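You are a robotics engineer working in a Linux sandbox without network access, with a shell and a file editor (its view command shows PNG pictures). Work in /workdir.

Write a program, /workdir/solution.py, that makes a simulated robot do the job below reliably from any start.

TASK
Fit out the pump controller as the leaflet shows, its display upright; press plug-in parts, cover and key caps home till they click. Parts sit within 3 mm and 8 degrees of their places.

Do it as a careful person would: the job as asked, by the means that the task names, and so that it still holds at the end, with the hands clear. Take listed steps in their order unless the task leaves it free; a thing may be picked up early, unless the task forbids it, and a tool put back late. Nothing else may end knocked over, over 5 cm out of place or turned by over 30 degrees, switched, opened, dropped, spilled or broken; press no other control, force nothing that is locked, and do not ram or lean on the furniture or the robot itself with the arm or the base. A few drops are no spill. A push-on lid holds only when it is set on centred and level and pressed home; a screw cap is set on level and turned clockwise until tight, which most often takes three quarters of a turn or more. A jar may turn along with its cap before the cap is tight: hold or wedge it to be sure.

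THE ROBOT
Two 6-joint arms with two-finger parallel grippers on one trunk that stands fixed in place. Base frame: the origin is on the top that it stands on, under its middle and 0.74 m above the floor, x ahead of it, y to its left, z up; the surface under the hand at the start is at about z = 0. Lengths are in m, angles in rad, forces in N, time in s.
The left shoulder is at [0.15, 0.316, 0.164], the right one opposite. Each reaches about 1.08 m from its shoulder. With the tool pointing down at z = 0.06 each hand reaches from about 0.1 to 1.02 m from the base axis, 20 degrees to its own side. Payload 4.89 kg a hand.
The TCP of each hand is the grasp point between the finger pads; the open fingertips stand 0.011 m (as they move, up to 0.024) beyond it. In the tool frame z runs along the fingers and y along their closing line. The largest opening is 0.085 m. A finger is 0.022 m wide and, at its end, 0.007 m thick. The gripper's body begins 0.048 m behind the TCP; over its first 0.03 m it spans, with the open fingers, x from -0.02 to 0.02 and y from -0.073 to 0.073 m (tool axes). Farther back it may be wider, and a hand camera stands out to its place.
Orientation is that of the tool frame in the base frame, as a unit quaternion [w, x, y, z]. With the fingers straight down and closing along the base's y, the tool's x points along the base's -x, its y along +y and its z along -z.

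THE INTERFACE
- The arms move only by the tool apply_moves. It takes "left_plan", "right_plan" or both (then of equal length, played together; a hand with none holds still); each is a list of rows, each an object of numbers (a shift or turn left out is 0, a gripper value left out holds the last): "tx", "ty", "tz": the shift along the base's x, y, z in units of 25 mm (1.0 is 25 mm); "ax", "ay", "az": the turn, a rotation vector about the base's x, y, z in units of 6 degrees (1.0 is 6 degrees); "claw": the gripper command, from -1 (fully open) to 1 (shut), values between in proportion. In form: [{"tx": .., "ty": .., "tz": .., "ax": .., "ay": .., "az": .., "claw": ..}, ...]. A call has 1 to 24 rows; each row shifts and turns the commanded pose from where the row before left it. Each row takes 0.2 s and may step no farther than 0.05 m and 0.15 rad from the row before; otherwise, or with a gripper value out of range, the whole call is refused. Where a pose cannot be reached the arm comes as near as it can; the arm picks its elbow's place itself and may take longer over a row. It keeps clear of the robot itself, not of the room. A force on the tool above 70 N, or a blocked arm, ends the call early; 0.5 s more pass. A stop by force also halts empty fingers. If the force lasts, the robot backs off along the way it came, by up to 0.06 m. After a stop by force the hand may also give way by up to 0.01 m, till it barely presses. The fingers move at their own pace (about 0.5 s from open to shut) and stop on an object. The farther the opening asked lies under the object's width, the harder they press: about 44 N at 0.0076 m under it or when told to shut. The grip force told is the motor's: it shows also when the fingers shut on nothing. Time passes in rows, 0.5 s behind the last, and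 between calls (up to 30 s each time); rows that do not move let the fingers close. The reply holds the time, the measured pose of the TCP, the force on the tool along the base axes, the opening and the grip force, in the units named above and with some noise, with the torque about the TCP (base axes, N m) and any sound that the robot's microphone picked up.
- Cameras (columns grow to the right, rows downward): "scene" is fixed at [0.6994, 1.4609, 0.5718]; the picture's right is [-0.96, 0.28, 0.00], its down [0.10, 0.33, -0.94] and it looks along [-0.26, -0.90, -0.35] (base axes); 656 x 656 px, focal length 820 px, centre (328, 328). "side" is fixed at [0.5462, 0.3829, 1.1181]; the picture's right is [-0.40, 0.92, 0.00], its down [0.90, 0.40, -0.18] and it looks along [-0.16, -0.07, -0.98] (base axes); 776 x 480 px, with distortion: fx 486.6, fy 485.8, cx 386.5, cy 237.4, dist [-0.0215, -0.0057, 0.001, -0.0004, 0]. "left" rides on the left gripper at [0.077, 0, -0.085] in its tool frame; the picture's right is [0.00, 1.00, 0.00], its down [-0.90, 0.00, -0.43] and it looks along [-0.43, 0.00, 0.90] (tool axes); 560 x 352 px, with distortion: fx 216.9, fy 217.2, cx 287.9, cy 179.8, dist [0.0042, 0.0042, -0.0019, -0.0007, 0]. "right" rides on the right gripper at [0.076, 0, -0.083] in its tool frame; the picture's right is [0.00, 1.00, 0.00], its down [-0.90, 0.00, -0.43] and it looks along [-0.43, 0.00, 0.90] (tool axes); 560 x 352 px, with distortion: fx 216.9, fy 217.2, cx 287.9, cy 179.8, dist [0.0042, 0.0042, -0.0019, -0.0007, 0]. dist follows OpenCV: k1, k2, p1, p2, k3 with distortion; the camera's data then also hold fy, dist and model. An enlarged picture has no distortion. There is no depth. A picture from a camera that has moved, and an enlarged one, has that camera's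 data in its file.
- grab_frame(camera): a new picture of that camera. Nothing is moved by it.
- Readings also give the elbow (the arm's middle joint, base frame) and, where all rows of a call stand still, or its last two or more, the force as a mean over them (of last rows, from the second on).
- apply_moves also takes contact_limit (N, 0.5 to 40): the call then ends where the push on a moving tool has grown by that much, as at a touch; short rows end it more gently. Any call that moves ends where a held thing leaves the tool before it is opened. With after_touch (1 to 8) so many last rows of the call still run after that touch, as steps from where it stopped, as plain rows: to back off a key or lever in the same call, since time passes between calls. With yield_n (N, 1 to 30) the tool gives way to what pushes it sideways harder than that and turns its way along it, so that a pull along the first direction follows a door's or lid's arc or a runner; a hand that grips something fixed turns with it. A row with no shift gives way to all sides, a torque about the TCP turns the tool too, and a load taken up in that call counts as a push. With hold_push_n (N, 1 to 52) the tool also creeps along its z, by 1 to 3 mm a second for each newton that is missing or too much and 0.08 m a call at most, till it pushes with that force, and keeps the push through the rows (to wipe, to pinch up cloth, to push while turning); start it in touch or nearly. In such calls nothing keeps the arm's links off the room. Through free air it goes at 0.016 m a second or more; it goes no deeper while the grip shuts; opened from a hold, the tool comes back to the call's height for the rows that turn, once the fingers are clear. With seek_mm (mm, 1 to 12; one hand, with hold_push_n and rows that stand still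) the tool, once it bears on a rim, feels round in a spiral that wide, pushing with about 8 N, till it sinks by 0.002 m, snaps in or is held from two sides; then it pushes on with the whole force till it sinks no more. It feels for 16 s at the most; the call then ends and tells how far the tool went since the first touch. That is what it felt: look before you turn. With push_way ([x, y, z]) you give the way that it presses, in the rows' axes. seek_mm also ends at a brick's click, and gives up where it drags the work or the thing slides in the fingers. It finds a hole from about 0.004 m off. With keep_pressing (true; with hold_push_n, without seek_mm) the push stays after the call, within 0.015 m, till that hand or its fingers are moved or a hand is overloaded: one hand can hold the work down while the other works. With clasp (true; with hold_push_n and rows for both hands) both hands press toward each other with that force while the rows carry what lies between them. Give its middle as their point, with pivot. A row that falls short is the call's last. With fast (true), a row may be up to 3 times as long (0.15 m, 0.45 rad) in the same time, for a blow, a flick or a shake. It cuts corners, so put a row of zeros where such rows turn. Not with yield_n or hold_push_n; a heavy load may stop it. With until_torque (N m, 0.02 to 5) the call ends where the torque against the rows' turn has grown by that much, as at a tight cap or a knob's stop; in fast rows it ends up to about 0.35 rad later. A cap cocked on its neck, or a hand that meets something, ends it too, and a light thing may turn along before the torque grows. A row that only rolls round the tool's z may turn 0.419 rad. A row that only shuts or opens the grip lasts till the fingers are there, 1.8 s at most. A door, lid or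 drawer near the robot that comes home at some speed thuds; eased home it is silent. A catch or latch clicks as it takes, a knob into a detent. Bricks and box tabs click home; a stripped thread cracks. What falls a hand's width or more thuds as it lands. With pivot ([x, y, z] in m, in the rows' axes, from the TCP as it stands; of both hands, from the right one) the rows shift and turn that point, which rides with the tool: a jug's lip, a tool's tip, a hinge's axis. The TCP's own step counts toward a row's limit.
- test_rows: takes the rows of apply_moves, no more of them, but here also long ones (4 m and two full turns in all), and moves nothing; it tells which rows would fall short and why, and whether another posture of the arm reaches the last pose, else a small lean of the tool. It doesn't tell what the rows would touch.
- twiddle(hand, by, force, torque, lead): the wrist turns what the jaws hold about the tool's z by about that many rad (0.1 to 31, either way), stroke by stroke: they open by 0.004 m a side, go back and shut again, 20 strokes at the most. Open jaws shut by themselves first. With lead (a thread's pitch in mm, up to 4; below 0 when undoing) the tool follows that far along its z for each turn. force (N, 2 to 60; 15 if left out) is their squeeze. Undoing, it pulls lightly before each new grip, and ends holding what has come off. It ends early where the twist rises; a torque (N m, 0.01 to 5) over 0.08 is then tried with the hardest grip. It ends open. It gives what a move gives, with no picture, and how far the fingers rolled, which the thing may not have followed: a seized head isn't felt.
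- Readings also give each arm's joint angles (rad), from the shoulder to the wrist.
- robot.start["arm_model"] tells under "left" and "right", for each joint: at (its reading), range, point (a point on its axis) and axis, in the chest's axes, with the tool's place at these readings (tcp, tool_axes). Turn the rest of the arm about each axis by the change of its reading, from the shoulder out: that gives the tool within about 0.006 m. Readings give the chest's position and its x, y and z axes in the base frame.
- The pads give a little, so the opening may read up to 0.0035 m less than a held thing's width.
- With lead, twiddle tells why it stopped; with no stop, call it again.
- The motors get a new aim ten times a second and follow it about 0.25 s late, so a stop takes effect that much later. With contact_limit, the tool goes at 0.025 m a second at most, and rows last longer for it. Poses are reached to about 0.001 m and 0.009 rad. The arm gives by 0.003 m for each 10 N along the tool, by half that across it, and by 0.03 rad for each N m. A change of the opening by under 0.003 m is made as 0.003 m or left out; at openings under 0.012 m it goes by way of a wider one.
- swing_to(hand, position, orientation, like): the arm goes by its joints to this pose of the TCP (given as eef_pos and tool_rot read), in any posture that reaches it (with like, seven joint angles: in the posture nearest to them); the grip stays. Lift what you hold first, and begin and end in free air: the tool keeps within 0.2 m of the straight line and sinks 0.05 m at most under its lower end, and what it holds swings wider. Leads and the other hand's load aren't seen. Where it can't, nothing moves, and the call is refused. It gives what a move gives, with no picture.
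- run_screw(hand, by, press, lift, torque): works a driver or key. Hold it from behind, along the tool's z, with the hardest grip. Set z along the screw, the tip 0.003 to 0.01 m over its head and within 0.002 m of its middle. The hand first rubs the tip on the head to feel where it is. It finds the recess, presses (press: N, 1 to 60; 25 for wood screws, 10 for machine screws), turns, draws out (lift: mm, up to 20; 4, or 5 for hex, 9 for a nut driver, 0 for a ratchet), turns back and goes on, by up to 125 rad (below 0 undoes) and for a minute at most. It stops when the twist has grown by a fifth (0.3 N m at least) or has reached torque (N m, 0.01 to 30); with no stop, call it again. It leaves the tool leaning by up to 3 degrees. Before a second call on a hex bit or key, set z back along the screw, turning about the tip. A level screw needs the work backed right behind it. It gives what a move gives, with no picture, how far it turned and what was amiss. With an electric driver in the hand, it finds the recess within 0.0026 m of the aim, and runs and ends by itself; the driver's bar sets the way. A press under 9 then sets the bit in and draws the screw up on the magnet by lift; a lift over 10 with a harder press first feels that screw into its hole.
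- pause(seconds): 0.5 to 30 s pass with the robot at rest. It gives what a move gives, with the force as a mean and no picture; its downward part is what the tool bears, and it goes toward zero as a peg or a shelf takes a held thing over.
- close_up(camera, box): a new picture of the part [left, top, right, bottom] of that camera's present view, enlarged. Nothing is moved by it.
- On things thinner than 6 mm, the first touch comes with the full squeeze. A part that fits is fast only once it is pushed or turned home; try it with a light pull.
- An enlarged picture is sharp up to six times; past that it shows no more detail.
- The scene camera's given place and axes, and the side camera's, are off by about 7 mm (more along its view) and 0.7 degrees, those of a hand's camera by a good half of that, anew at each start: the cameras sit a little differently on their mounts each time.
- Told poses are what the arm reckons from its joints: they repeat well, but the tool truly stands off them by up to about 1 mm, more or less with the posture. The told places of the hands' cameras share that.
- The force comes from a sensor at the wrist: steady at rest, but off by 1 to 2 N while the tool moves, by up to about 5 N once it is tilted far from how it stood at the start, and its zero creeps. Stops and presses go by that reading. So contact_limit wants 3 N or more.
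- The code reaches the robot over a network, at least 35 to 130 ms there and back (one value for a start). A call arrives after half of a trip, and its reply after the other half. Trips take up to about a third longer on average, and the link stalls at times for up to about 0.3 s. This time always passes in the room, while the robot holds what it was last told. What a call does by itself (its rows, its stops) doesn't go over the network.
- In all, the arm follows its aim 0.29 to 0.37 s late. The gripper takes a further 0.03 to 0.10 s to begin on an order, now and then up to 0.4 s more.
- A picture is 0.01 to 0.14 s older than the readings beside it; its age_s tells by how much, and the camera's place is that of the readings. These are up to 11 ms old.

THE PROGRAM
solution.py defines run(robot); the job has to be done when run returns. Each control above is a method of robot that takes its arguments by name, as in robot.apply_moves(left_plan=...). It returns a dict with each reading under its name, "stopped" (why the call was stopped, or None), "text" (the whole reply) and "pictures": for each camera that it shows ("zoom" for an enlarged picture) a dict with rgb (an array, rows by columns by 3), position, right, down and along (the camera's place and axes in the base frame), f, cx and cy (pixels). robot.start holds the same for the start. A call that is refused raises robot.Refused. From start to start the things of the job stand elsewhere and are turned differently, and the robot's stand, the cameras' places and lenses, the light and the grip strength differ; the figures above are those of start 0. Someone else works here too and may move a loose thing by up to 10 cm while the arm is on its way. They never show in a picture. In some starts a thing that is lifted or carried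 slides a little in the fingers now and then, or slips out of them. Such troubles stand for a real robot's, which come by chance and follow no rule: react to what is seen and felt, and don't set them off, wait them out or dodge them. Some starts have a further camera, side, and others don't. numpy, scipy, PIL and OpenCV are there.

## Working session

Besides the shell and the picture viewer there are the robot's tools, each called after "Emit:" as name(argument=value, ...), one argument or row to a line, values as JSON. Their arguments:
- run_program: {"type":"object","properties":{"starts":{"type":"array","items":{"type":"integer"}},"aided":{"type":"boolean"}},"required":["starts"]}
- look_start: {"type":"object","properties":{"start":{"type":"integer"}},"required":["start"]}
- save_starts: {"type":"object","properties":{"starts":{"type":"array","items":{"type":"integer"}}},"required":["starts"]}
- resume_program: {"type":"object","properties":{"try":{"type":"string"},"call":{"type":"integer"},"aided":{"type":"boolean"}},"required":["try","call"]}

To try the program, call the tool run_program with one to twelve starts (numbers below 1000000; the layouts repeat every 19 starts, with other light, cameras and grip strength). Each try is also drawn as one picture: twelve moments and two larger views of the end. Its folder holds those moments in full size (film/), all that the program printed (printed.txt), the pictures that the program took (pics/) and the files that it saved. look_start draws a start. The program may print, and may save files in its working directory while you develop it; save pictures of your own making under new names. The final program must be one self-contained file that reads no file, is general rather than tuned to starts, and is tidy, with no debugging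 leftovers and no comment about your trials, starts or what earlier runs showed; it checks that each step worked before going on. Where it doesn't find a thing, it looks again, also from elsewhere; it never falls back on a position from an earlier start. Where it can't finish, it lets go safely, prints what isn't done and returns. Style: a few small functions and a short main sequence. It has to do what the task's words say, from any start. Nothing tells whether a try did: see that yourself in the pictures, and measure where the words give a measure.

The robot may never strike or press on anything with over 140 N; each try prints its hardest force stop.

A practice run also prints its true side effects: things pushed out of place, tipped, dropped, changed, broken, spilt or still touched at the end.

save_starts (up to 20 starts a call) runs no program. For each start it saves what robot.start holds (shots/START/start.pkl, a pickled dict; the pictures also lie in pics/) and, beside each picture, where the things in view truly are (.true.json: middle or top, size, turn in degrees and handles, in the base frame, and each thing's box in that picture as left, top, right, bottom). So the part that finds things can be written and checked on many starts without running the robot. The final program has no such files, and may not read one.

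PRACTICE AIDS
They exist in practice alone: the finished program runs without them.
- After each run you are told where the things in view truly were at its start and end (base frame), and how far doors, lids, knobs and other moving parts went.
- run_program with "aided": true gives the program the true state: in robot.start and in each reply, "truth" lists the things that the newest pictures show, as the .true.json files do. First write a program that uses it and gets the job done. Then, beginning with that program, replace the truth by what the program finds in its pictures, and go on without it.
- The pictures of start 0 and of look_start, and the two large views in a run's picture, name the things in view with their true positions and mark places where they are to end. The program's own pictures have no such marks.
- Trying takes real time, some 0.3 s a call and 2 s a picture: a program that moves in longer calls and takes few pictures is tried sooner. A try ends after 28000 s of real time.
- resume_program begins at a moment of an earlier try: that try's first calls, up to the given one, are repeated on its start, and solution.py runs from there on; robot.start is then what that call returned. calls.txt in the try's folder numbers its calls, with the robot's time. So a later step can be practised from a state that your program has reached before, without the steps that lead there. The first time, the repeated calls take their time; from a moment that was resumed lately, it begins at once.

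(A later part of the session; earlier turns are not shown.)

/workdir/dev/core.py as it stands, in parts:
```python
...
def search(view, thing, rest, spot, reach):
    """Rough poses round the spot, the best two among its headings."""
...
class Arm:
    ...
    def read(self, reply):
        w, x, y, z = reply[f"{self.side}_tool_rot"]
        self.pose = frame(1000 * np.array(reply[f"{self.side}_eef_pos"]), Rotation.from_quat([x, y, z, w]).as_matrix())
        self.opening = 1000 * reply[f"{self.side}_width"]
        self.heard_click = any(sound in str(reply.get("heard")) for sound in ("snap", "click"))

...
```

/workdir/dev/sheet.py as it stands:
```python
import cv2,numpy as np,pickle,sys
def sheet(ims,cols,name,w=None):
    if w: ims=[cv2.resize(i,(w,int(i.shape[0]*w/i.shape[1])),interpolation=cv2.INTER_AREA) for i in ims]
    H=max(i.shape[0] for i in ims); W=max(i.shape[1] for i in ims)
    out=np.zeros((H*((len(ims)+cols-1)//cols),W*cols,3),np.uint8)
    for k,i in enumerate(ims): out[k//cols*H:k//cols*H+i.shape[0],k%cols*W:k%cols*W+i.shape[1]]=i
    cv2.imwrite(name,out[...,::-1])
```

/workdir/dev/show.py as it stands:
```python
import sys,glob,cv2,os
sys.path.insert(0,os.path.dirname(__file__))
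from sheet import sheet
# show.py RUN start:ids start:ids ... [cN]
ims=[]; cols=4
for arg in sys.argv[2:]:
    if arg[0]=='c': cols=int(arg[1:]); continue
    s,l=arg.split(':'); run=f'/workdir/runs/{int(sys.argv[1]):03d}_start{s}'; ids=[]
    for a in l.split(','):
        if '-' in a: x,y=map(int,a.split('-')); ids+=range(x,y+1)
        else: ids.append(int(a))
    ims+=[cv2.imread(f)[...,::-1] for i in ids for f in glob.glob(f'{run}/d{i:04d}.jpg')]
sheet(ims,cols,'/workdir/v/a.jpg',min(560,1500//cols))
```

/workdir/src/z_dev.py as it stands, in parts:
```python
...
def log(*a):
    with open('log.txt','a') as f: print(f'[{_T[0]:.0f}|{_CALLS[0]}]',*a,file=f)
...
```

Emit:
run_program(
  starts=[309,303,306,301,300,302],
)

```text
start 309: the program ran to its end; ended at 899 s after 468 calls; force stops 0; side effects: none; picture: runs/038_start309/film.png
truly, at the start (base frame, m): white capacitor middle [0.307, 0.365, 0.028], turned 9.0 degrees; green terminal plug middle [0.561, 0.249, 0.007], turned 119.0 degrees; orange terminal plug middle [0.37, 0.414, 0.007], turned -150.0 degrees; grey terminal plug middle [0.479, 0.477, 0.007], turned 170.0 degrees; black relay middle [0.696, 0.42, 0.007], turned -56.0 degrees; purple flow module middle [0.689, 0.354, 0.006], turned -8.0 degrees; blue relay middle [0.514, 0.143, 0.007], turned 169.0 degrees; red fuse middle [0.574, 0.191, 0.006], turned -3.0 degrees; yellow fuse middle [0.683, 0.287, 0.006], turned -17.0 degrees; display module middle [0.456, -0.083, 0.017], turned 75.0 degrees; controller cover middle [0.297, -0.034, 0.027], turned -135.0 degrees; red key cap middle [0.123, 0.192, 0.006], turned 55.0 degrees; yellow key cap middle [0.455, 0.091, 0.006], turned -177.0 degrees; white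 key cap middle [0.405, 0.024, 0.006], turned 61.0 degrees; black key cap middle [0.155, 0.164, 0.006], turned 27.0 degrees; controller leaflet middle [0.697, 0.104, 0.133], turned -137.0 degrees
truly, at the end (base frame, m): white capacitor middle [0.307, 0.365, 0.028], turned 9.0 degrees; green terminal plug middle [0.561, 0.249, 0.007], turned 119.0 degrees; orange terminal plug middle [0.37, 0.414, 0.007], turned -150.0 degrees; grey terminal plug middle [0.37, 0.188, 0.035], turned -135.0 degrees; black relay middle [0.404, 0.478, 0.007], turned 120.0 degrees; purple flow module middle [0.689, 0.354, 0.006], turned -8.0 degrees; blue relay middle [0.514, 0.143, 0.007], turned 169.0 degrees; red fuse middle [0.574, 0.191, 0.006], turned -3.0 degrees; yellow fuse middle [0.683, 0.287, 0.006], turned -17.0 degrees; display module middle [0.456, -0.083, 0.017], turned 75.0 degrees; controller cover middle [0.297, -0.034, 0.027], turned -135.0 degrees; red key cap middle [0.123, 0.192, 0.006], turned 55.0 degrees; yellow key cap middle [0.455, 0.091, 0.006], turned -177.0 degrees; white key cap middle [0.265, 0.107, 0.02], turned 150.0 degrees; black key cap middle [0.623, 0.268, 0.013], turned -166.0 degrees; grey parts holder middle [0.212, 0.092, 0.007], turned -135.0 degrees
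black relay on black holder [508. 384.  20.] found after 37 moved True
black key cap on black holder [549. 408.  21.] found after 35 moved True
white key cap on cover [348. -24.  37.] found after 36 moved True
white key cap on grey holder [244.  98. 100.] found after 224 moved False
end 899.5 468 1778

start 303: the program ran to its end; ended at 1637 s after 914 calls; force stops 0; side effects: none; picture: runs/038_start303/film.png
truly, at the start (base frame, m): white capacitor middle [0.383, 0.062, 0.028], turned 148.0 degrees; green terminal plug middle [0.556, 0.234, 0.007], turned -54.0 degrees; orange terminal plug middle [0.246, 0.305, 0.007], turned 61.0 degrees; grey terminal plug middle [0.544, 0.154, 0.007], turned -39.0 degrees; black relay middle [0.671, 0.5, 0.007], turned -173.0 degrees; purple flow module middle [0.738, 0.33, 0.006], turned -108.0 degrees; blue relay middle [0.618, 0.279, 0.007], turned -118.0 degrees; red fuse middle [0.417, 0.44, 0.006], turned -43.0 degrees; yellow fuse middle [0.705, 0.422, 0.006], turned 162.0 degrees; display module middle [0.43, 0.09, 0.017], turned 148.0 degrees; controller cover middle [0.339, -0.134, 0.027], turned -77.0 degrees; red key cap middle [0.085, 0.056, 0.006], turned 128.0 degrees; yellow key cap middle [0.173, 0.219, 0.006], turned 126.0 degrees; white key cap middle [0.131, 0.131, 0.006], turned 41.0 degrees; black key cap middle [0.283, 0.25, 0.006], turned 55.0 degrees; controller leaflet middle [0.679, 0.075, 0.133], turned -132.0 degrees
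truly, at the end (base frame, m): white capacitor middle [0.383, 0.062, 0.028], turned 148.0 degrees; green terminal plug middle [0.556, 0.234, 0.007], turned -54.0 degrees; orange terminal plug middle [0.246, 0.305, 0.007], turned 61.0 degrees; grey terminal plug middle [0.297, 0.04, 0.007], turned 60.0 degrees; black relay middle [0.49, 0.129, 0.017], turned 29.0 degrees; purple flow module middle [0.738, 0.33, 0.006], turned -108.0 degrees; blue relay middle [0.618, 0.279, 0.007], turned -118.0 degrees; red fuse middle [0.417, 0.44, 0.006], turned -43.0 degrees; yellow fuse middle [0.705, 0.422, 0.006], turned 162.0 degrees; display module middle [0.463, 0.536, 0.017], turned -60.0 degrees; controller cover middle [0.34, -0.134, 0.027], turned -78.0 degrees; red key cap middle [0.085, 0.056, 0.006], turned 128.0 degrees; yellow key cap middle [0.173, 0.219, 0.006], turned 126.0 degrees; white key cap middle [0.545, 0.149, 0.013], turned 17.0 degrees; black key cap middle [0.407, 0.39, 0.006], turned -58.0 degrees; black parts holder middle [0.566, 0.389, 0.007], turned -135.0 degrees
black relay on black holder [555. 444.  21.] found after 296 moved True
black key cap on black holder [556. 352.  18.] found after 14 moved True
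white key cap on cover [ 350. -103.   37.] found after 45 moved True
grey plug on cover [365. -91.  38.] found after 462 moved True
white key cap on grey holder [260. 103.  20.] found after 46 moved True
display on black holder [568. 373.  28.] found after 119 moved True
end 1637.1 914 681

start 306: the program ran to its end; ended at 3239 s after 1813 calls; force stops 0; side effects: none; picture: runs/038_start306/film.png
truly, at the start (base frame, m): white capacitor middle [0.172, -0.304, 0.028], turned -40.0 degrees; green terminal plug middle [0.2, 0.013, 0.007], turned -108.0 degrees; orange terminal plug middle [0.211, -0.159, 0.007], turned -130.0 degrees; grey terminal plug middle [0.54, -0.09, 0.007], turned -55.0 degrees; black relay middle [0.485, -0.194, 0.007], turned -103.0 degrees; purple flow module middle [0.489, -0.373, 0.006], turned 177.0 degrees; blue relay middle [0.375, 0.077, 0.007], turned -1.0 degrees; red fuse middle [0.543, -0.163, 0.006], turned -85.0 degrees; yellow fuse middle [0.211, -0.215, 0.006], turned -57.0 degrees; display module middle [0.504, -0.272, 0.017], turned 134.0 degrees; controller cover middle [0.618, -0.462, 0.027], turned -15.0 degrees; red key cap middle [0.458, -0.41, 0.006], turned -105.0 degrees; yellow key cap middle [0.213, -0.36, 0.006], turned 114.0 degrees; white key cap middle [0.267, -0.318, 0.006], turned -125.0 degrees; black key cap middle [0.249, -0.413, 0.006], turned -167.0 degrees; controller leaflet middle [0.678, -0.133, 0.133], turned -87.0 degrees
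truly, at the end (base frame, m): white capacitor middle [0.172, -0.304, 0.028], turned -40.0 degrees; green terminal plug middle [0.2, 0.013, 0.007], turned -108.0 degrees; orange terminal plug middle [0.211, -0.159, 0.007], turned -130.0 degrees; grey terminal plug middle [0.358, -0.574, 0.017], turned -84.0 degrees; black relay middle [0.25, -0.085, 0.017], turned -59.0 degrees; purple flow module middle [0.489, -0.373, 0.006], turned 177.0 degrees; blue relay middle [0.375, 0.077, 0.007], turned -1.0 degrees; red fuse middle [0.543, -0.163, 0.006], turned -85.0 degrees; yellow fuse middle [0.211, -0.215, 0.006], turned -57.0 degrees; display module middle [0.504, -0.272, 0.017], turned 134.0 degrees; controller cover middle [0.618, -0.462, 0.027], turned -15.0 degrees; red key cap middle [0.458, -0.41, 0.006], turned -105.0 degrees; white key cap middle [0.451, -0.508, 0.013], turned -108.0 degrees; black key cap middle [0.498, -0.197, 0.006], turned -180.0 degrees
  black relay it does not lie as expected
black relay on black holder [382. -95.  21.] found after 110 moved True
black key cap on black holder [387. -51.  20.] found after 29 moved True
white key cap on cover [ 543. -483.   37.] found after 43 moved True
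  grey plug it is nowhere to be seen
grey plug on grey holder [ 756. -334.   14.] found after 2573 moved False
end 3239.3 1813 1666

start 301: the program ran to its end; ended at 871 s after 551 calls; force stops 0; side effects: none; picture: runs/038_start301/film.png
truly, at the start (base frame, m): white capacitor middle [0.359, 0.053, 0.028], turned 93.0 degrees; green terminal plug middle [0.583, 0.212, 0.007], turned 146.0 degrees; orange terminal plug middle [0.689, 0.322, 0.007], turned -76.0 degrees; grey terminal plug middle [0.468, 0.097, 0.007], turned 105.0 degrees; black relay middle [0.431, 0.434, 0.007], turned -48.0 degrees; purple flow module middle [0.614, 0.26, 0.006], turned -88.0 degrees; blue relay middle [0.46, 0.155, 0.007], turned 108.0 degrees; red fuse middle [0.354, 0.427, 0.006], turned -137.0 degrees; yellow fuse middle [0.312, 0.305, 0.006], turned 10.0 degrees; display module middle [0.182, 0.163, 0.018], turned -41.0 degrees; controller cover middle [0.265, -0.068, 0.027], turned -155.0 degrees; red key cap middle [0.243, 0.268, 0.006], turned -16.0 degrees; yellow key cap middle [0.514, 0.174, 0.006], turned -115.0 degrees; white key cap middle [0.088, 0.139, 0.006], turned -127.0 degrees; black key cap middle [0.223, 0.222, 0.006], turned -57.0 degrees; controller leaflet middle [0.642, 0.06, 0.133], turned -136.0 degrees
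truly, at the end (base frame, m): white capacitor middle [0.359, 0.053, 0.028], turned 93.0 degrees; green terminal plug middle [0.583, 0.212, 0.007], turned 146.0 degrees; orange terminal plug middle [0.689, 0.322, 0.007], turned -76.0 degrees; grey terminal plug middle [0.461, 0.079, 0.007], turned -121.0 degrees; black relay middle [0.454, 0.505, 0.017], turned 29.0 degrees; purple flow module middle [0.614, 0.26, 0.006], turned -88.0 degrees; blue relay middle [0.46, 0.155, 0.007], turned 108.0 degrees; red fuse middle [0.354, 0.427, 0.006], turned -137.0 degrees; yellow fuse middle [0.312, 0.305, 0.006], turned 10.0 degrees; display module middle [0.182, 0.163, 0.018], turned -41.0 degrees; controller cover middle [0.265, -0.068, 0.027], turned -155.0 degrees; red key cap middle [0.243, 0.268, 0.006], turned -16.0 degrees; yellow key cap middle [0.514, 0.174, 0.006], turned -115.0 degrees; white key cap middle [0.406, 0.037, 0.013], turned 19.0 degrees; black key cap middle [0.405, 0.389, 0.013], turned 103.0 degrees; controller housing middle [0.412, 0.235, 0.03], turned -135.0 degrees
black relay on black holder [615. 385.  21.] found after 105 moved True
black key cap on black holder [592. 363.  20.] found after 40 moved True
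white key cap on cover [ 234. -104.   37.] found after 64 moved True
grey plug on grey holder [174.  94.  21.] found after 32 moved True
white key cap on grey holder [191. 117.  21.] found after 40 moved True
end 870.9 551 235

start 300: the program ran to its end; ended at 1841 s after 1015 calls; force stops 0; side effects: none; picture: runs/038_start300/film.png
truly, at the start (base frame, m): white capacitor middle [0.23, 0.23, 0.028], turned 175.0 degrees; green terminal plug middle [0.407, 0.543, 0.007], turned -52.0 degrees; orange terminal plug middle [0.515, 0.315, 0.007], turned 22.0 degrees; grey terminal plug middle [0.618, 0.254, 0.007], turned 53.0 degrees; black relay middle [0.666, 0.508, 0.007], turned -96.0 degrees; purple flow module middle [0.293, 0.342, 0.006], turned 5.0 degrees; blue relay middle [0.722, 0.447, 0.007], turned -149.0 degrees; red fuse middle [0.659, 0.303, 0.006], turned 41.0 degrees; yellow fuse middle [0.232, 0.36, 0.006], turned -69.0 degrees; display module middle [0.516, 0.151, 0.017], turned 85.0 degrees; controller cover middle [0.338, -0.123, 0.027], turned -18.0 degrees; red key cap middle [0.152, 0.171, 0.006], turned -137.0 degrees; yellow key cap middle [0.412, 0.045, 0.006], turned -34.0 degrees; white key cap middle [0.251, 0.294, 0.006], turned -53.0 degrees; black key cap middle [0.182, -0.032, 0.006], turned 140.0 degrees; black parts holder middle [0.566, 0.389, 0.007], turned -135.0 degrees
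truly, at the end (base frame, m): white capacitor middle [0.407, -0.02, 0.028], turned -103.0 degrees; green terminal plug middle [0.407, 0.543, 0.007], turned -52.0 degrees; orange terminal plug middle [0.515, 0.315, 0.007], turned 22.0 degrees; grey terminal plug middle [0.463, 0.08, 0.015], turned -119.0 degrees; black relay middle [0.408, 0.451, 0.017], turned 30.0 degrees; purple flow module middle [0.293, 0.342, 0.006], turned 5.0 degrees; blue relay middle [0.722, 0.447, 0.007], turned -149.0 degrees; red fuse middle [0.659, 0.303, 0.006], turned 41.0 degrees; yellow fuse middle [0.232, 0.36, 0.006], turned -69.0 degrees; display module middle [0.516, 0.151, 0.017], turned 85.0 degrees; controller cover middle [0.338, -0.123, 0.027], turned -18.0 degrees; red key cap middle [0.152, 0.171, 0.006], turned -137.0 degrees; yellow key cap middle [0.412, 0.045, 0.006], turned -34.0 degrees; white key cap middle [0.332, 0.021, 0.013], turned 36.0 degrees; black key cap middle [0.102, -0.042, 0.006], turned 22.0 degrees; grey parts holder middle [0.212, 0.092, 0.007], turned -135.0 degrees
black relay on black holder [563. 390.  21.] found after 282 moved True
white key cap on cover [ 296. -125.   38.] found after 61 moved True
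grey plug on cover [ 390. -104.   38.] found after 835 moved True
white key cap on cover [ 273. -142.   44.] found after 28 moved True
capacitor on grey holder [260.  94.  42.] found after 10 moved True
end 1840.9 1015 861

start 302: the program ran to its end; ended at 1564 s after 889 calls; force stops 0; side effects: none; picture: runs/038_start302/film.png
truly, at the start (base frame, m): white capacitor middle [0.229, 0.284, 0.028], turned -139.0 degrees; green terminal plug middle [0.615, 0.532, 0.007], turned -86.0 degrees; orange terminal plug middle [0.612, 0.272, 0.007], turned -73.0 degrees; grey terminal plug middle [0.358, 0.466, 0.007], turned -173.0 degrees; black relay middle [0.397, 0.504, 0.007], turned -70.0 degrees; purple flow module middle [0.556, 0.198, 0.006], turned -6.0 degrees; blue relay middle [0.502, 0.114, 0.007], turned 107.0 degrees; red fuse middle [0.248, 0.235, 0.006], turned -30.0 degrees; yellow fuse middle [0.671, 0.302, 0.006], turned -33.0 degrees; display module middle [0.379, 0.381, 0.017], turned -172.0 degrees; controller cover middle [0.38, -0.055, 0.027], turned 51.0 degrees; red key cap middle [0.23, 0.377, 0.006], turned 27.0 degrees; yellow key cap middle [0.332, 0.297, 0.006], turned 38.0 degrees; white key cap middle [0.437, 0.112, 0.006], turned -86.0 degrees; black key cap middle [0.079, 0.269, 0.006], turned 19.0 degrees; black parts holder middle [0.566, 0.389, 0.007], turned -135.0 degrees
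truly, at the end (base frame, m): white capacitor middle [0.229, 0.284, 0.028], turned -139.0 degrees; green terminal plug middle [0.615, 0.532, 0.007], turned -86.0 degrees; orange terminal plug middle [0.612, 0.272, 0.007], turned -73.0 degrees; grey terminal plug middle [0.282, 0.013, 0.015], turned 60.0 degrees; black relay middle [0.45, 0.476, 0.017], turned 31.0 degrees; purple flow module middle [0.556, 0.198, 0.006], turned -6.0 degrees; blue relay middle [0.502, 0.114, 0.007], turned 107.0 degrees; red fuse middle [0.248, 0.235, 0.006], turned -30.0 degrees; yellow fuse middle [0.671, 0.302, 0.006], turned -33.0 degrees; display module middle [0.379, 0.381, 0.017], turned -172.0 degrees; controller cover middle [0.38, -0.055, 0.027], turned 51.0 degrees; red key cap middle [0.23, 0.377, 0.006], turned 27.0 degrees; yellow key cap middle [0.332, 0.297, 0.006], turned 38.0 degrees; white key cap middle [0.353, 0.078, 0.013], turned 103.0 degrees; black key cap middle [0.452, 0.108, 0.013], turned -14.0 degrees; controller housing middle [0.412, 0.235, 0.03], turned -135.0 degrees
black relay on black holder [517. 388.  20.] found after 555 moved True
black key cap on black holder [569. 444.  21.] found after 31 moved True
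white key cap on cover [435.  -9.  38.] found after 47 moved True
grey plug on grey holder [222.  65.  21.] found after 38 moved True
white key cap on grey holder [204.  85.  21.] found after 39 moved True
black key cap on cover [441. -41.  44.] found after 121 moved True
end 1564.0 889 577
```

```bash
cd /workdir; for s in 302 300 303; do echo == $s; awk '/TESTDROP black relay/{f=1} f{print} f&&/take black relay/{exit}' runs/038_start$s/log.txt | awk '{ if (match($0,/\(([0-9.]+),([0-9.]+),([0-9.]+)\)/,m)) print }' 2>/dev/null | head -0; python3 - $s <<'E'
import sys,re,numpy as np
s=sys.argv[1]; T={'302':(517,388,20),'300':(563,390,21),'303':(555,444,21)}[s]
L=open(f'/workdir/runs/038_start{s}/log.txt').read().splitlines(); i=next(k for k,l in enumerate(L) if 'TESTDROP black relay' in l)
for l in L[i:]:
    m=re.search(r'\((-?[\d.]+),(-?[\d.]+),(-?[\d.]+)\)',l)
    if 'take black' in l: break
    if m and 'wide' not in l and np.linalg.norm(np.array(m.groups(),float)-T)<30: print(l[:170])
E
done
```

```text
== 302
[255|181] identify #56 OK [('black relay', 0.93)] (501.9,390.9,19.1) +x off=3.8 yaw=-11.7 2.9s
[275|195] identify #66 no [('black relay', 0.63)] (501.5,391.0,18.2) -x off=3.3 yaw=-11.9 3.5s
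[308|210] identify #72 OK [('black relay', 0.99)] (501.2,390.3,17.8) +x off=4.1 yaw=-10.4 2.8s
[342|228] identify #81 no [('black relay', 0.72)] (541.5,382.8,17.1) +x off=1.8 yaw=168.8 3.0s
[342|233] identify #85 no [('black relay', 0.59)] (491.9,390.0,11.8) +z off=10.1 yaw=-10.7 1.8s
[380|250] identify #93 OK [('black relay', 0.78), ('black key cap', 0.58)] (502.5,391.9,19.0) +x off=3.9 yaw=-11.4 2.8s
[380|261] identify #102 OK [('black relay', 0.82), ('black key cap', 0.66)] (502.4,391.8,19.1) -x off=3.9 yaw=-11.2 3.5s
[574|346] identify #144 no [('black relay', 0.7)] (500.9,392.1,19.3) +x off=2.4 yaw=-11.1 2.2s
[574|351] identify #148 no [('black relay', 0.58)] (510.5,389.0,26.0) -y off=1.9 yaw=168.8 2.0s
[641|384] identify #164 OK [('black relay', 0.91)] (501.4,390.6,18.7) -x off=3.1 yaw=-11.0 4.4s
[780|463] identify #209 OK [('black relay', 0.98)] (500.5,392.0,18.7) +x off=1.5 yaw=-10.7 1.6s
[790|470] locate black relay left True ['#210', '#211'] [0.74, 0.94] (501.0,390.9,19.9) -x off=2.2 yaw=-11.2 moved [0.7, -1.9, 2.3] [175.0, -34.2, 4.6]
== 300
[223|169] identify #47 OK [('black relay', 0.93)] (550.7,399.7,19.2) +x off=1.8 yaw=-35.7 2.8s
[254|189] identify #58 no [('black relay', 0.58)] (550.1,400.6,18.1) +x off=2.5 yaw=-35.7 2.9s
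[275|201] identify #66 OK [('black relay', 0.81)] (550.6,399.5,17.4) +x off=5.1 yaw=-34.8 3.2s
[306|218] identify #74 no [('black relay', 0.58)] (584.1,376.1,18.3) +x off=3.2 yaw=143.8 2.4s
[328|234] identify #86 no [('black relay', 0.63)] (550.6,401.1,18.5) -x off=2.0 yaw=-35.5 2.2s
[425|282] identify #106 no [('black relay', 0.72)] (551.7,400.6,19.4) +x off=2.9 yaw=-35.8 2.6s
[477|314] identify #125 OK [('black relay', 0.96)] (549.9,400.3,20.4) +x off=1.2 yaw=-35.9 1.8s
[489|321] locate black relay left True ['#126', '#127'] [0.96, 0.69] (549.9,399.7,20.5) +x off=1.8 yaw=-35.4 moved [0.1, -0.8, 0.5] [-0.2, -0.9, 0.5]
== 303
[212|154] identify #40 OK [('black relay', 0.95)] (565.0,430.5,18.4) -x off=2.2 yaw=126.9 2.8s
[232|168] identify #51 OK [('black relay', 0.89)] (564.6,431.1,17.2) +x off=3.2 yaw=126.7 2.4s
[259|182] identify #60 OK [('black relay', 0.95)] (564.7,430.4,17.6) +x off=2.5 yaw=126.9 2.7s
[291|197] identify #66 OK [('black relay', 0.79)] (564.3,430.0,18.2) -x off=3.4 yaw=126.1 2.3s
[308|212] identify #77 OK [('black relay', 0.87)] (566.1,432.0,20.1) -x off=3.1 yaw=126.6 2.8s
[405|264] identify #97 no [('black relay', 0.65)] (566.4,431.7,18.6) -x off=1.7 yaw=126.8 2.6s
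[466|299] identify #118 OK [('black relay', 0.93)] (564.7,430.9,20.2) +x off=0.5 yaw=126.6 1.7s
[478|306] locate black relay left True ['#119', '#120'] [0.95, 0.66] (564.9,431.2,20.8) +x off=0.8 yaw=127.4 moved [0.4, -0.3, 1.3] [-0.3, 0.0, 0.8]
```

```bash
cd /workdir && echo == 309; awk '/TESTDROP white key cap grey/{f=1} f{print}' runs/038_start309/log.txt | grep -v "identify.* no \|wide" | cut -c1-190 | head -30; echo == 306; python3 - <<'E'
import sys,re,numpy as np
for s,name,T in (('306','grey plug',(358,-574,17)),('300','grey plug',(390,-104,38)),('303','grey plug',(365,-91,38))):
    print('==',s)
    L=open(f'/workdir/runs/038_start{s}/log.txt').read().splitlines(); i=next(k for k,l in enumerate(L) if 'TESTDROP '+name in l); n=0
    for l in L[i:]:
        m=re.search(r'\((-?[\d.]+),(-?[\d.]+),(-?[\d.]+)\)',l)
        if 'take '+name in l: break
        if m and 'wide' not in l and np.linalg.norm(np.array(m.groups(),float)-T)<28 and n<14: print(l[:170]); n+=1
E
grep "locate grey plug.*True" runs/038_start306/log.txt | cut -c1-190
```

```text
== 309
[570|399] TESTDROP white key cap grey holder [268. 110.  14.]
[572|401] locate white key cap left True [] [] (255.7,104.9,100.4) +x off=14.8 yaw=-149.1 moved [0.0, 0.0, 0.0] [0.0, 0.0, 0.0]
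[572|401] carrying_plan white key cap left False 49.3s
[619|409] locate white key cap right False ['#105', '#106'] [0.04, 0.1] (255.7,104.9,100.4) +x off=14.8 yaw=-149.1 moved [0.0, 0.0, 0.0] [0.0, 0.0, 0.0]
[627|412] shoving_plan white key cap left False 395.9s
[674|420] locate white key cap right False ['#107', '#108'] [0.09, 0.18] (255.7,104.9,100.4) +x off=14.8 yaw=-149.1 moved [0.0, 0.0, 0.0] [0.0, 0.0, 0.0]
[684|424] locate white key cap left True [] [] (255.7,104.9,100.4) +x off=14.8 yaw=-149.1 moved [0.0, 0.0, 0.0] [0.0, 0.0, 0.0]
[684|424] carrying_plan white key cap left False 58.6s
[730|432] locate white key cap right False ['#109', '#110'] [0.07, 0.2] (255.7,104.9,100.4) +x off=14.8 yaw=-149.1 moved [0.0, 0.0, 0.0] [0.0, 0.0, 0.0]
[739|435] shoving_plan white key cap left False 343.7s
[785|443] locate white key cap right False ['#111', '#112'] [0.12, 0.15] (255.7,104.9,100.4) +x off=14.8 yaw=-149.1 moved [0.0, 0.0, 0.0] [0.0, 0.0, 0.0]
[794|447] locate white key cap left True [] [] (255.7,104.9,100.4) +x off=14.8 yaw=-149.1 moved [0.0, 0.0, 0.0] [0.0, 0.0, 0.0]
[794|447] carrying_plan white key cap left False 42.3s
[840|455] locate white key cap right False ['#113', '#114'] [0.1, 0.14] (255.7,104.9,100.4) +x off=14.8 yaw=-149.1 moved [0.0, 0.0, 0.0] [0.0, 0.0, 0.0]
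[849|458] shoving_plan white key cap left False 333.4s
[896|466] locate white key cap right False ['#115', '#116'] [0.06, 0.18] (255.7,104.9,100.4) +x off=14.8 yaw=-149.1 moved [0.0, 0.0, 0.0] [0.0, 0.0, 0.0]
== 306
== 306
[646|439] identify #124 OK [('grey plug', 0.77)] (342.0,-570.5,21.7) +y off=2.1 yaw=9.8 3.3s
[662|446] locate grey plug right False ['#125', '#126'] [0.72, 0.72] (343.1,-570.9,20.3) +y off=4.7 yaw=11.8 moved [0.0, 0.0, 0.0] [0.0, 0.0, 0.0]
[674|456] identify #132 no [('grey plug', 0.71)] (345.6,-574.7,21.1) +y off=2.3 yaw=16.3 2.0s
[694|463] locate grey plug right False ['#133', '#134'] [0.55, 0.42] (344.9,-574.2,20.7) +y off=7.8 yaw=11.2 moved [0.0, 0.0, 0.0] [0.0, 0.0, 0.0]
[704|472] identify #139 OK [('grey plug', 0.81)] (341.7,-574.1,20.2) +y off=5.8 yaw=9.6 2.3s
[720|479] locate grey plug right False ['#140', '#141'] [0.57, 0.41] (341.9,-574.3,19.6) +y off=7.8 yaw=9.4 moved [0.0, 0.0, 0.0] [0.0, 0.0, 0.0]
[728|488] identify #147 no [('grey plug', 0.66)] (379.4,-561.2,13.7) +z off=3.2 yaw=172.4 2.0s
[728|493] identify #151 OK [('grey plug', 0.79)] (368.2,-586.9,33.5) -z off=4.5 yaw=90.0 2.8s
[756|500] locate grey plug right False ['#152', '#153'] [0.41, 0.42] (368.7,-587.0,34.1) -z off=7.8 yaw=89.9 moved [0.0, 0.0, 0.0] [0.0, 0.0, 0.0]
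[847|558] identify #183 no [('grey plug', 0.56)] (345.2,-569.6,21.1) +x off=6.1 yaw=8.0 2.4s
[847|565] identify #190 no [('grey plug', 0.63)] (368.6,-565.8,32.9) -z off=3.0 yaw=-179.5 2.2s
[908|585] identify #200 no [('grey plug', 0.74)] (343.0,-566.8,19.9) +y off=4.4 yaw=0.1 3.5s
[923|592] locate grey plug right False ['#201', '#202'] [0.5, 0.37] (343.6,-573.0,17.9) +y off=28.6 yaw=12.5 moved [0.0, 0.0, 0.0] [0.0, 0.0, 0.0]
[1108|695] identify #264 OK [('grey plug', 0.8)] (341.6,-574.2,20.2) +y off=4.2 yaw=9.3 3.9s
== 300
[745|493] identify #166 no [('grey plug', 0.74)] (391.4,-96.2,62.0) -z off=7.0 yaw=53.7 2.4s
[765|500] locate grey plug left False ['#167', '#168'] [0.44, 0.48] (391.0,-96.2,63.0) -z off=8.2 yaw=53.9 moved [0.0, 0.0, 0.0] [0.0, 0.0, 0.0]
[777|511] identify #174 OK [('grey plug', 0.78)] (395.1,-97.4,31.6) +z off=7.6 yaw=-53.2 2.8s
[796|518] locate grey plug left False ['#175', '#176'] [0.49, 0.3] (396.1,-97.1,31.0) +z off=14.6 yaw=-50.9 moved [0.0, 0.0, 0.0] [0.0, 0.0, 0.0]
[836|541] identify #186 OK [('grey plug', 0.77)] (388.0,-85.2,31.8) +z off=2.8 yaw=-107.8 2.2s
[855|548] locate grey plug left False ['#187', '#188'] [0.29, 0.49] (388.2,-85.3,31.5) +z off=3.3 yaw=-107.7 moved [0.0, 0.0, 0.0] [0.0, 0.0, 0.0]
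[1080|650] identify #227 no [('grey plug', 0.71)] (366.1,-110.7,32.6) +z off=3.2 yaw=171.8 2.4s
[1319|767] identify #286 no [('grey plug', 0.6)] (395.5,-87.9,32.1) +z off=4.8 yaw=-31.0 5.0s
[1342|774] locate grey plug left False ['#287', '#288'] [0.52, 0.45] (394.3,-95.3,36.6) +z off=45.4 yaw=-26.7 moved [0.0, 0.0, 0.0] [0.0, 0.0, 0.0]
[1457|825] identify #320 no [('grey plug', 0.69)] (400.4,-87.8,32.5) +z off=7.5 yaw=-35.5 3.4s
[1537|866] identify #344 no [('grey plug', 0.75)] (375.8,-117.4,38.3) +x off=1.1 yaw=52.9 3.2s
[1562|873] locate grey plug left True ['#345', '#346'] [0.91, 0.83] (398.8,-92.1,38.2) +x off=0.6 yaw=-126.8 moved [22.9, 25.8, 0.1] [0.8, 0.5, -179.8]
== 303
[918|533] identify #167 OK [('grey plug', 0.97)] (373.3,-87.3,30.8) +z off=3.5 yaw=-69.5 1.8s
[937|540] locate grey plug left False ['#168', '#169'] [0.65, 0.32] (373.0,-87.4,29.6) +z off=3.5 yaw=-70.1 moved [0.0, 0.0, 0.0] [0.0, 0.0, 0.0]
[1092|628] identify #217 no [('grey plug', 0.64)] (387.1,-80.6,39.5) +x off=0.8 yaw=-159.1 2.1s
[1268|710] identify #264 no [('grey plug', 0.67)] (387.4,-80.7,38.9) +x off=2.0 yaw=-169.0 3.2s
[1268|711] identify #265 OK [('grey plug', 0.98)] (350.6,-94.1,38.0) +x off=0.2 yaw=21.1 2.4s
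[1290|718] locate grey plug left True ['#266', '#267'] [0.98, 0.99] (351.1,-95.6,38.0) +x off=0.6 yaw=20.4 moved [0.4, -0.3, 0.7] [0.7, 0.4, -0.4]
[605|406] locate grey plug right True ['#114', '#115'] [0.91, 0.81] (547.7,-101.6,7.0) +x off=0.0 yaw=126.0 moved [-0.9, 1.5, 0.0] [0.0, -0.0, 1.0]
[2371|1367] locate grey plug right True ['#613', '#614'] [0.8, 0.79] (441.5,-389.6,-0.8) +z off=26.7 yaw=0.1 moved [-0.0, -4.3, -5.7] [-21.0, -49.1, -166.2]
[3204|1806] locate grey plug right True ['#831'] [0.13] (757.7,-332.0,0.0) +z off=11.7 yaw=-87.4 moved [0.0, 0.0, 0.0] [0.0, 0.0, 0.0]
[3218|1810] locate grey plug left True [] [] (757.7,-332.0,0.0) +z off=11.7 yaw=-87.4 moved [0.0, 0.0, 0.0] [0.0, 0.0, 0.0]
[3230|1811] locate grey plug left True [] [] (757.7,-332.0,0.0) +z off=11.7 yaw=-87.4 moved [0.0, 0.0, 0.0] [0.0, 0.0, 0.0]
```

```bash
cd /workdir && grep -h "locate .* True \(\[\]\|\['#[0-9]*'\]\)" runs/02[0-9]_*/log.txt runs/03[0-6]_*/log.txt | cut -c1-150 | head -30; grep -h "locate .* True" runs/02[0-9]_*/log.txt runs/03[0-6]_*/log.txt | wc -l; python3 dev/show.py 38 306:124,125,126,139,140,141,613,614,831 c3
```

```text
[2725|1926] locate yellow fuse left True ['#822'] [0.57] (360.4,414.1,6.0) +x off=0.0 yaw=26.6 moved [0.0, 0.0, 0.0] [0.0, 0.0, 0.0]
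[2621|1408] locate white key cap left True ['#323'] [0.55] (303.9,18.1,1.0) +z off=0.4 yaw=-149.8 moved [0.0, 0.0, 0.0] [0.0, 0.0, 0.0]
2812
```

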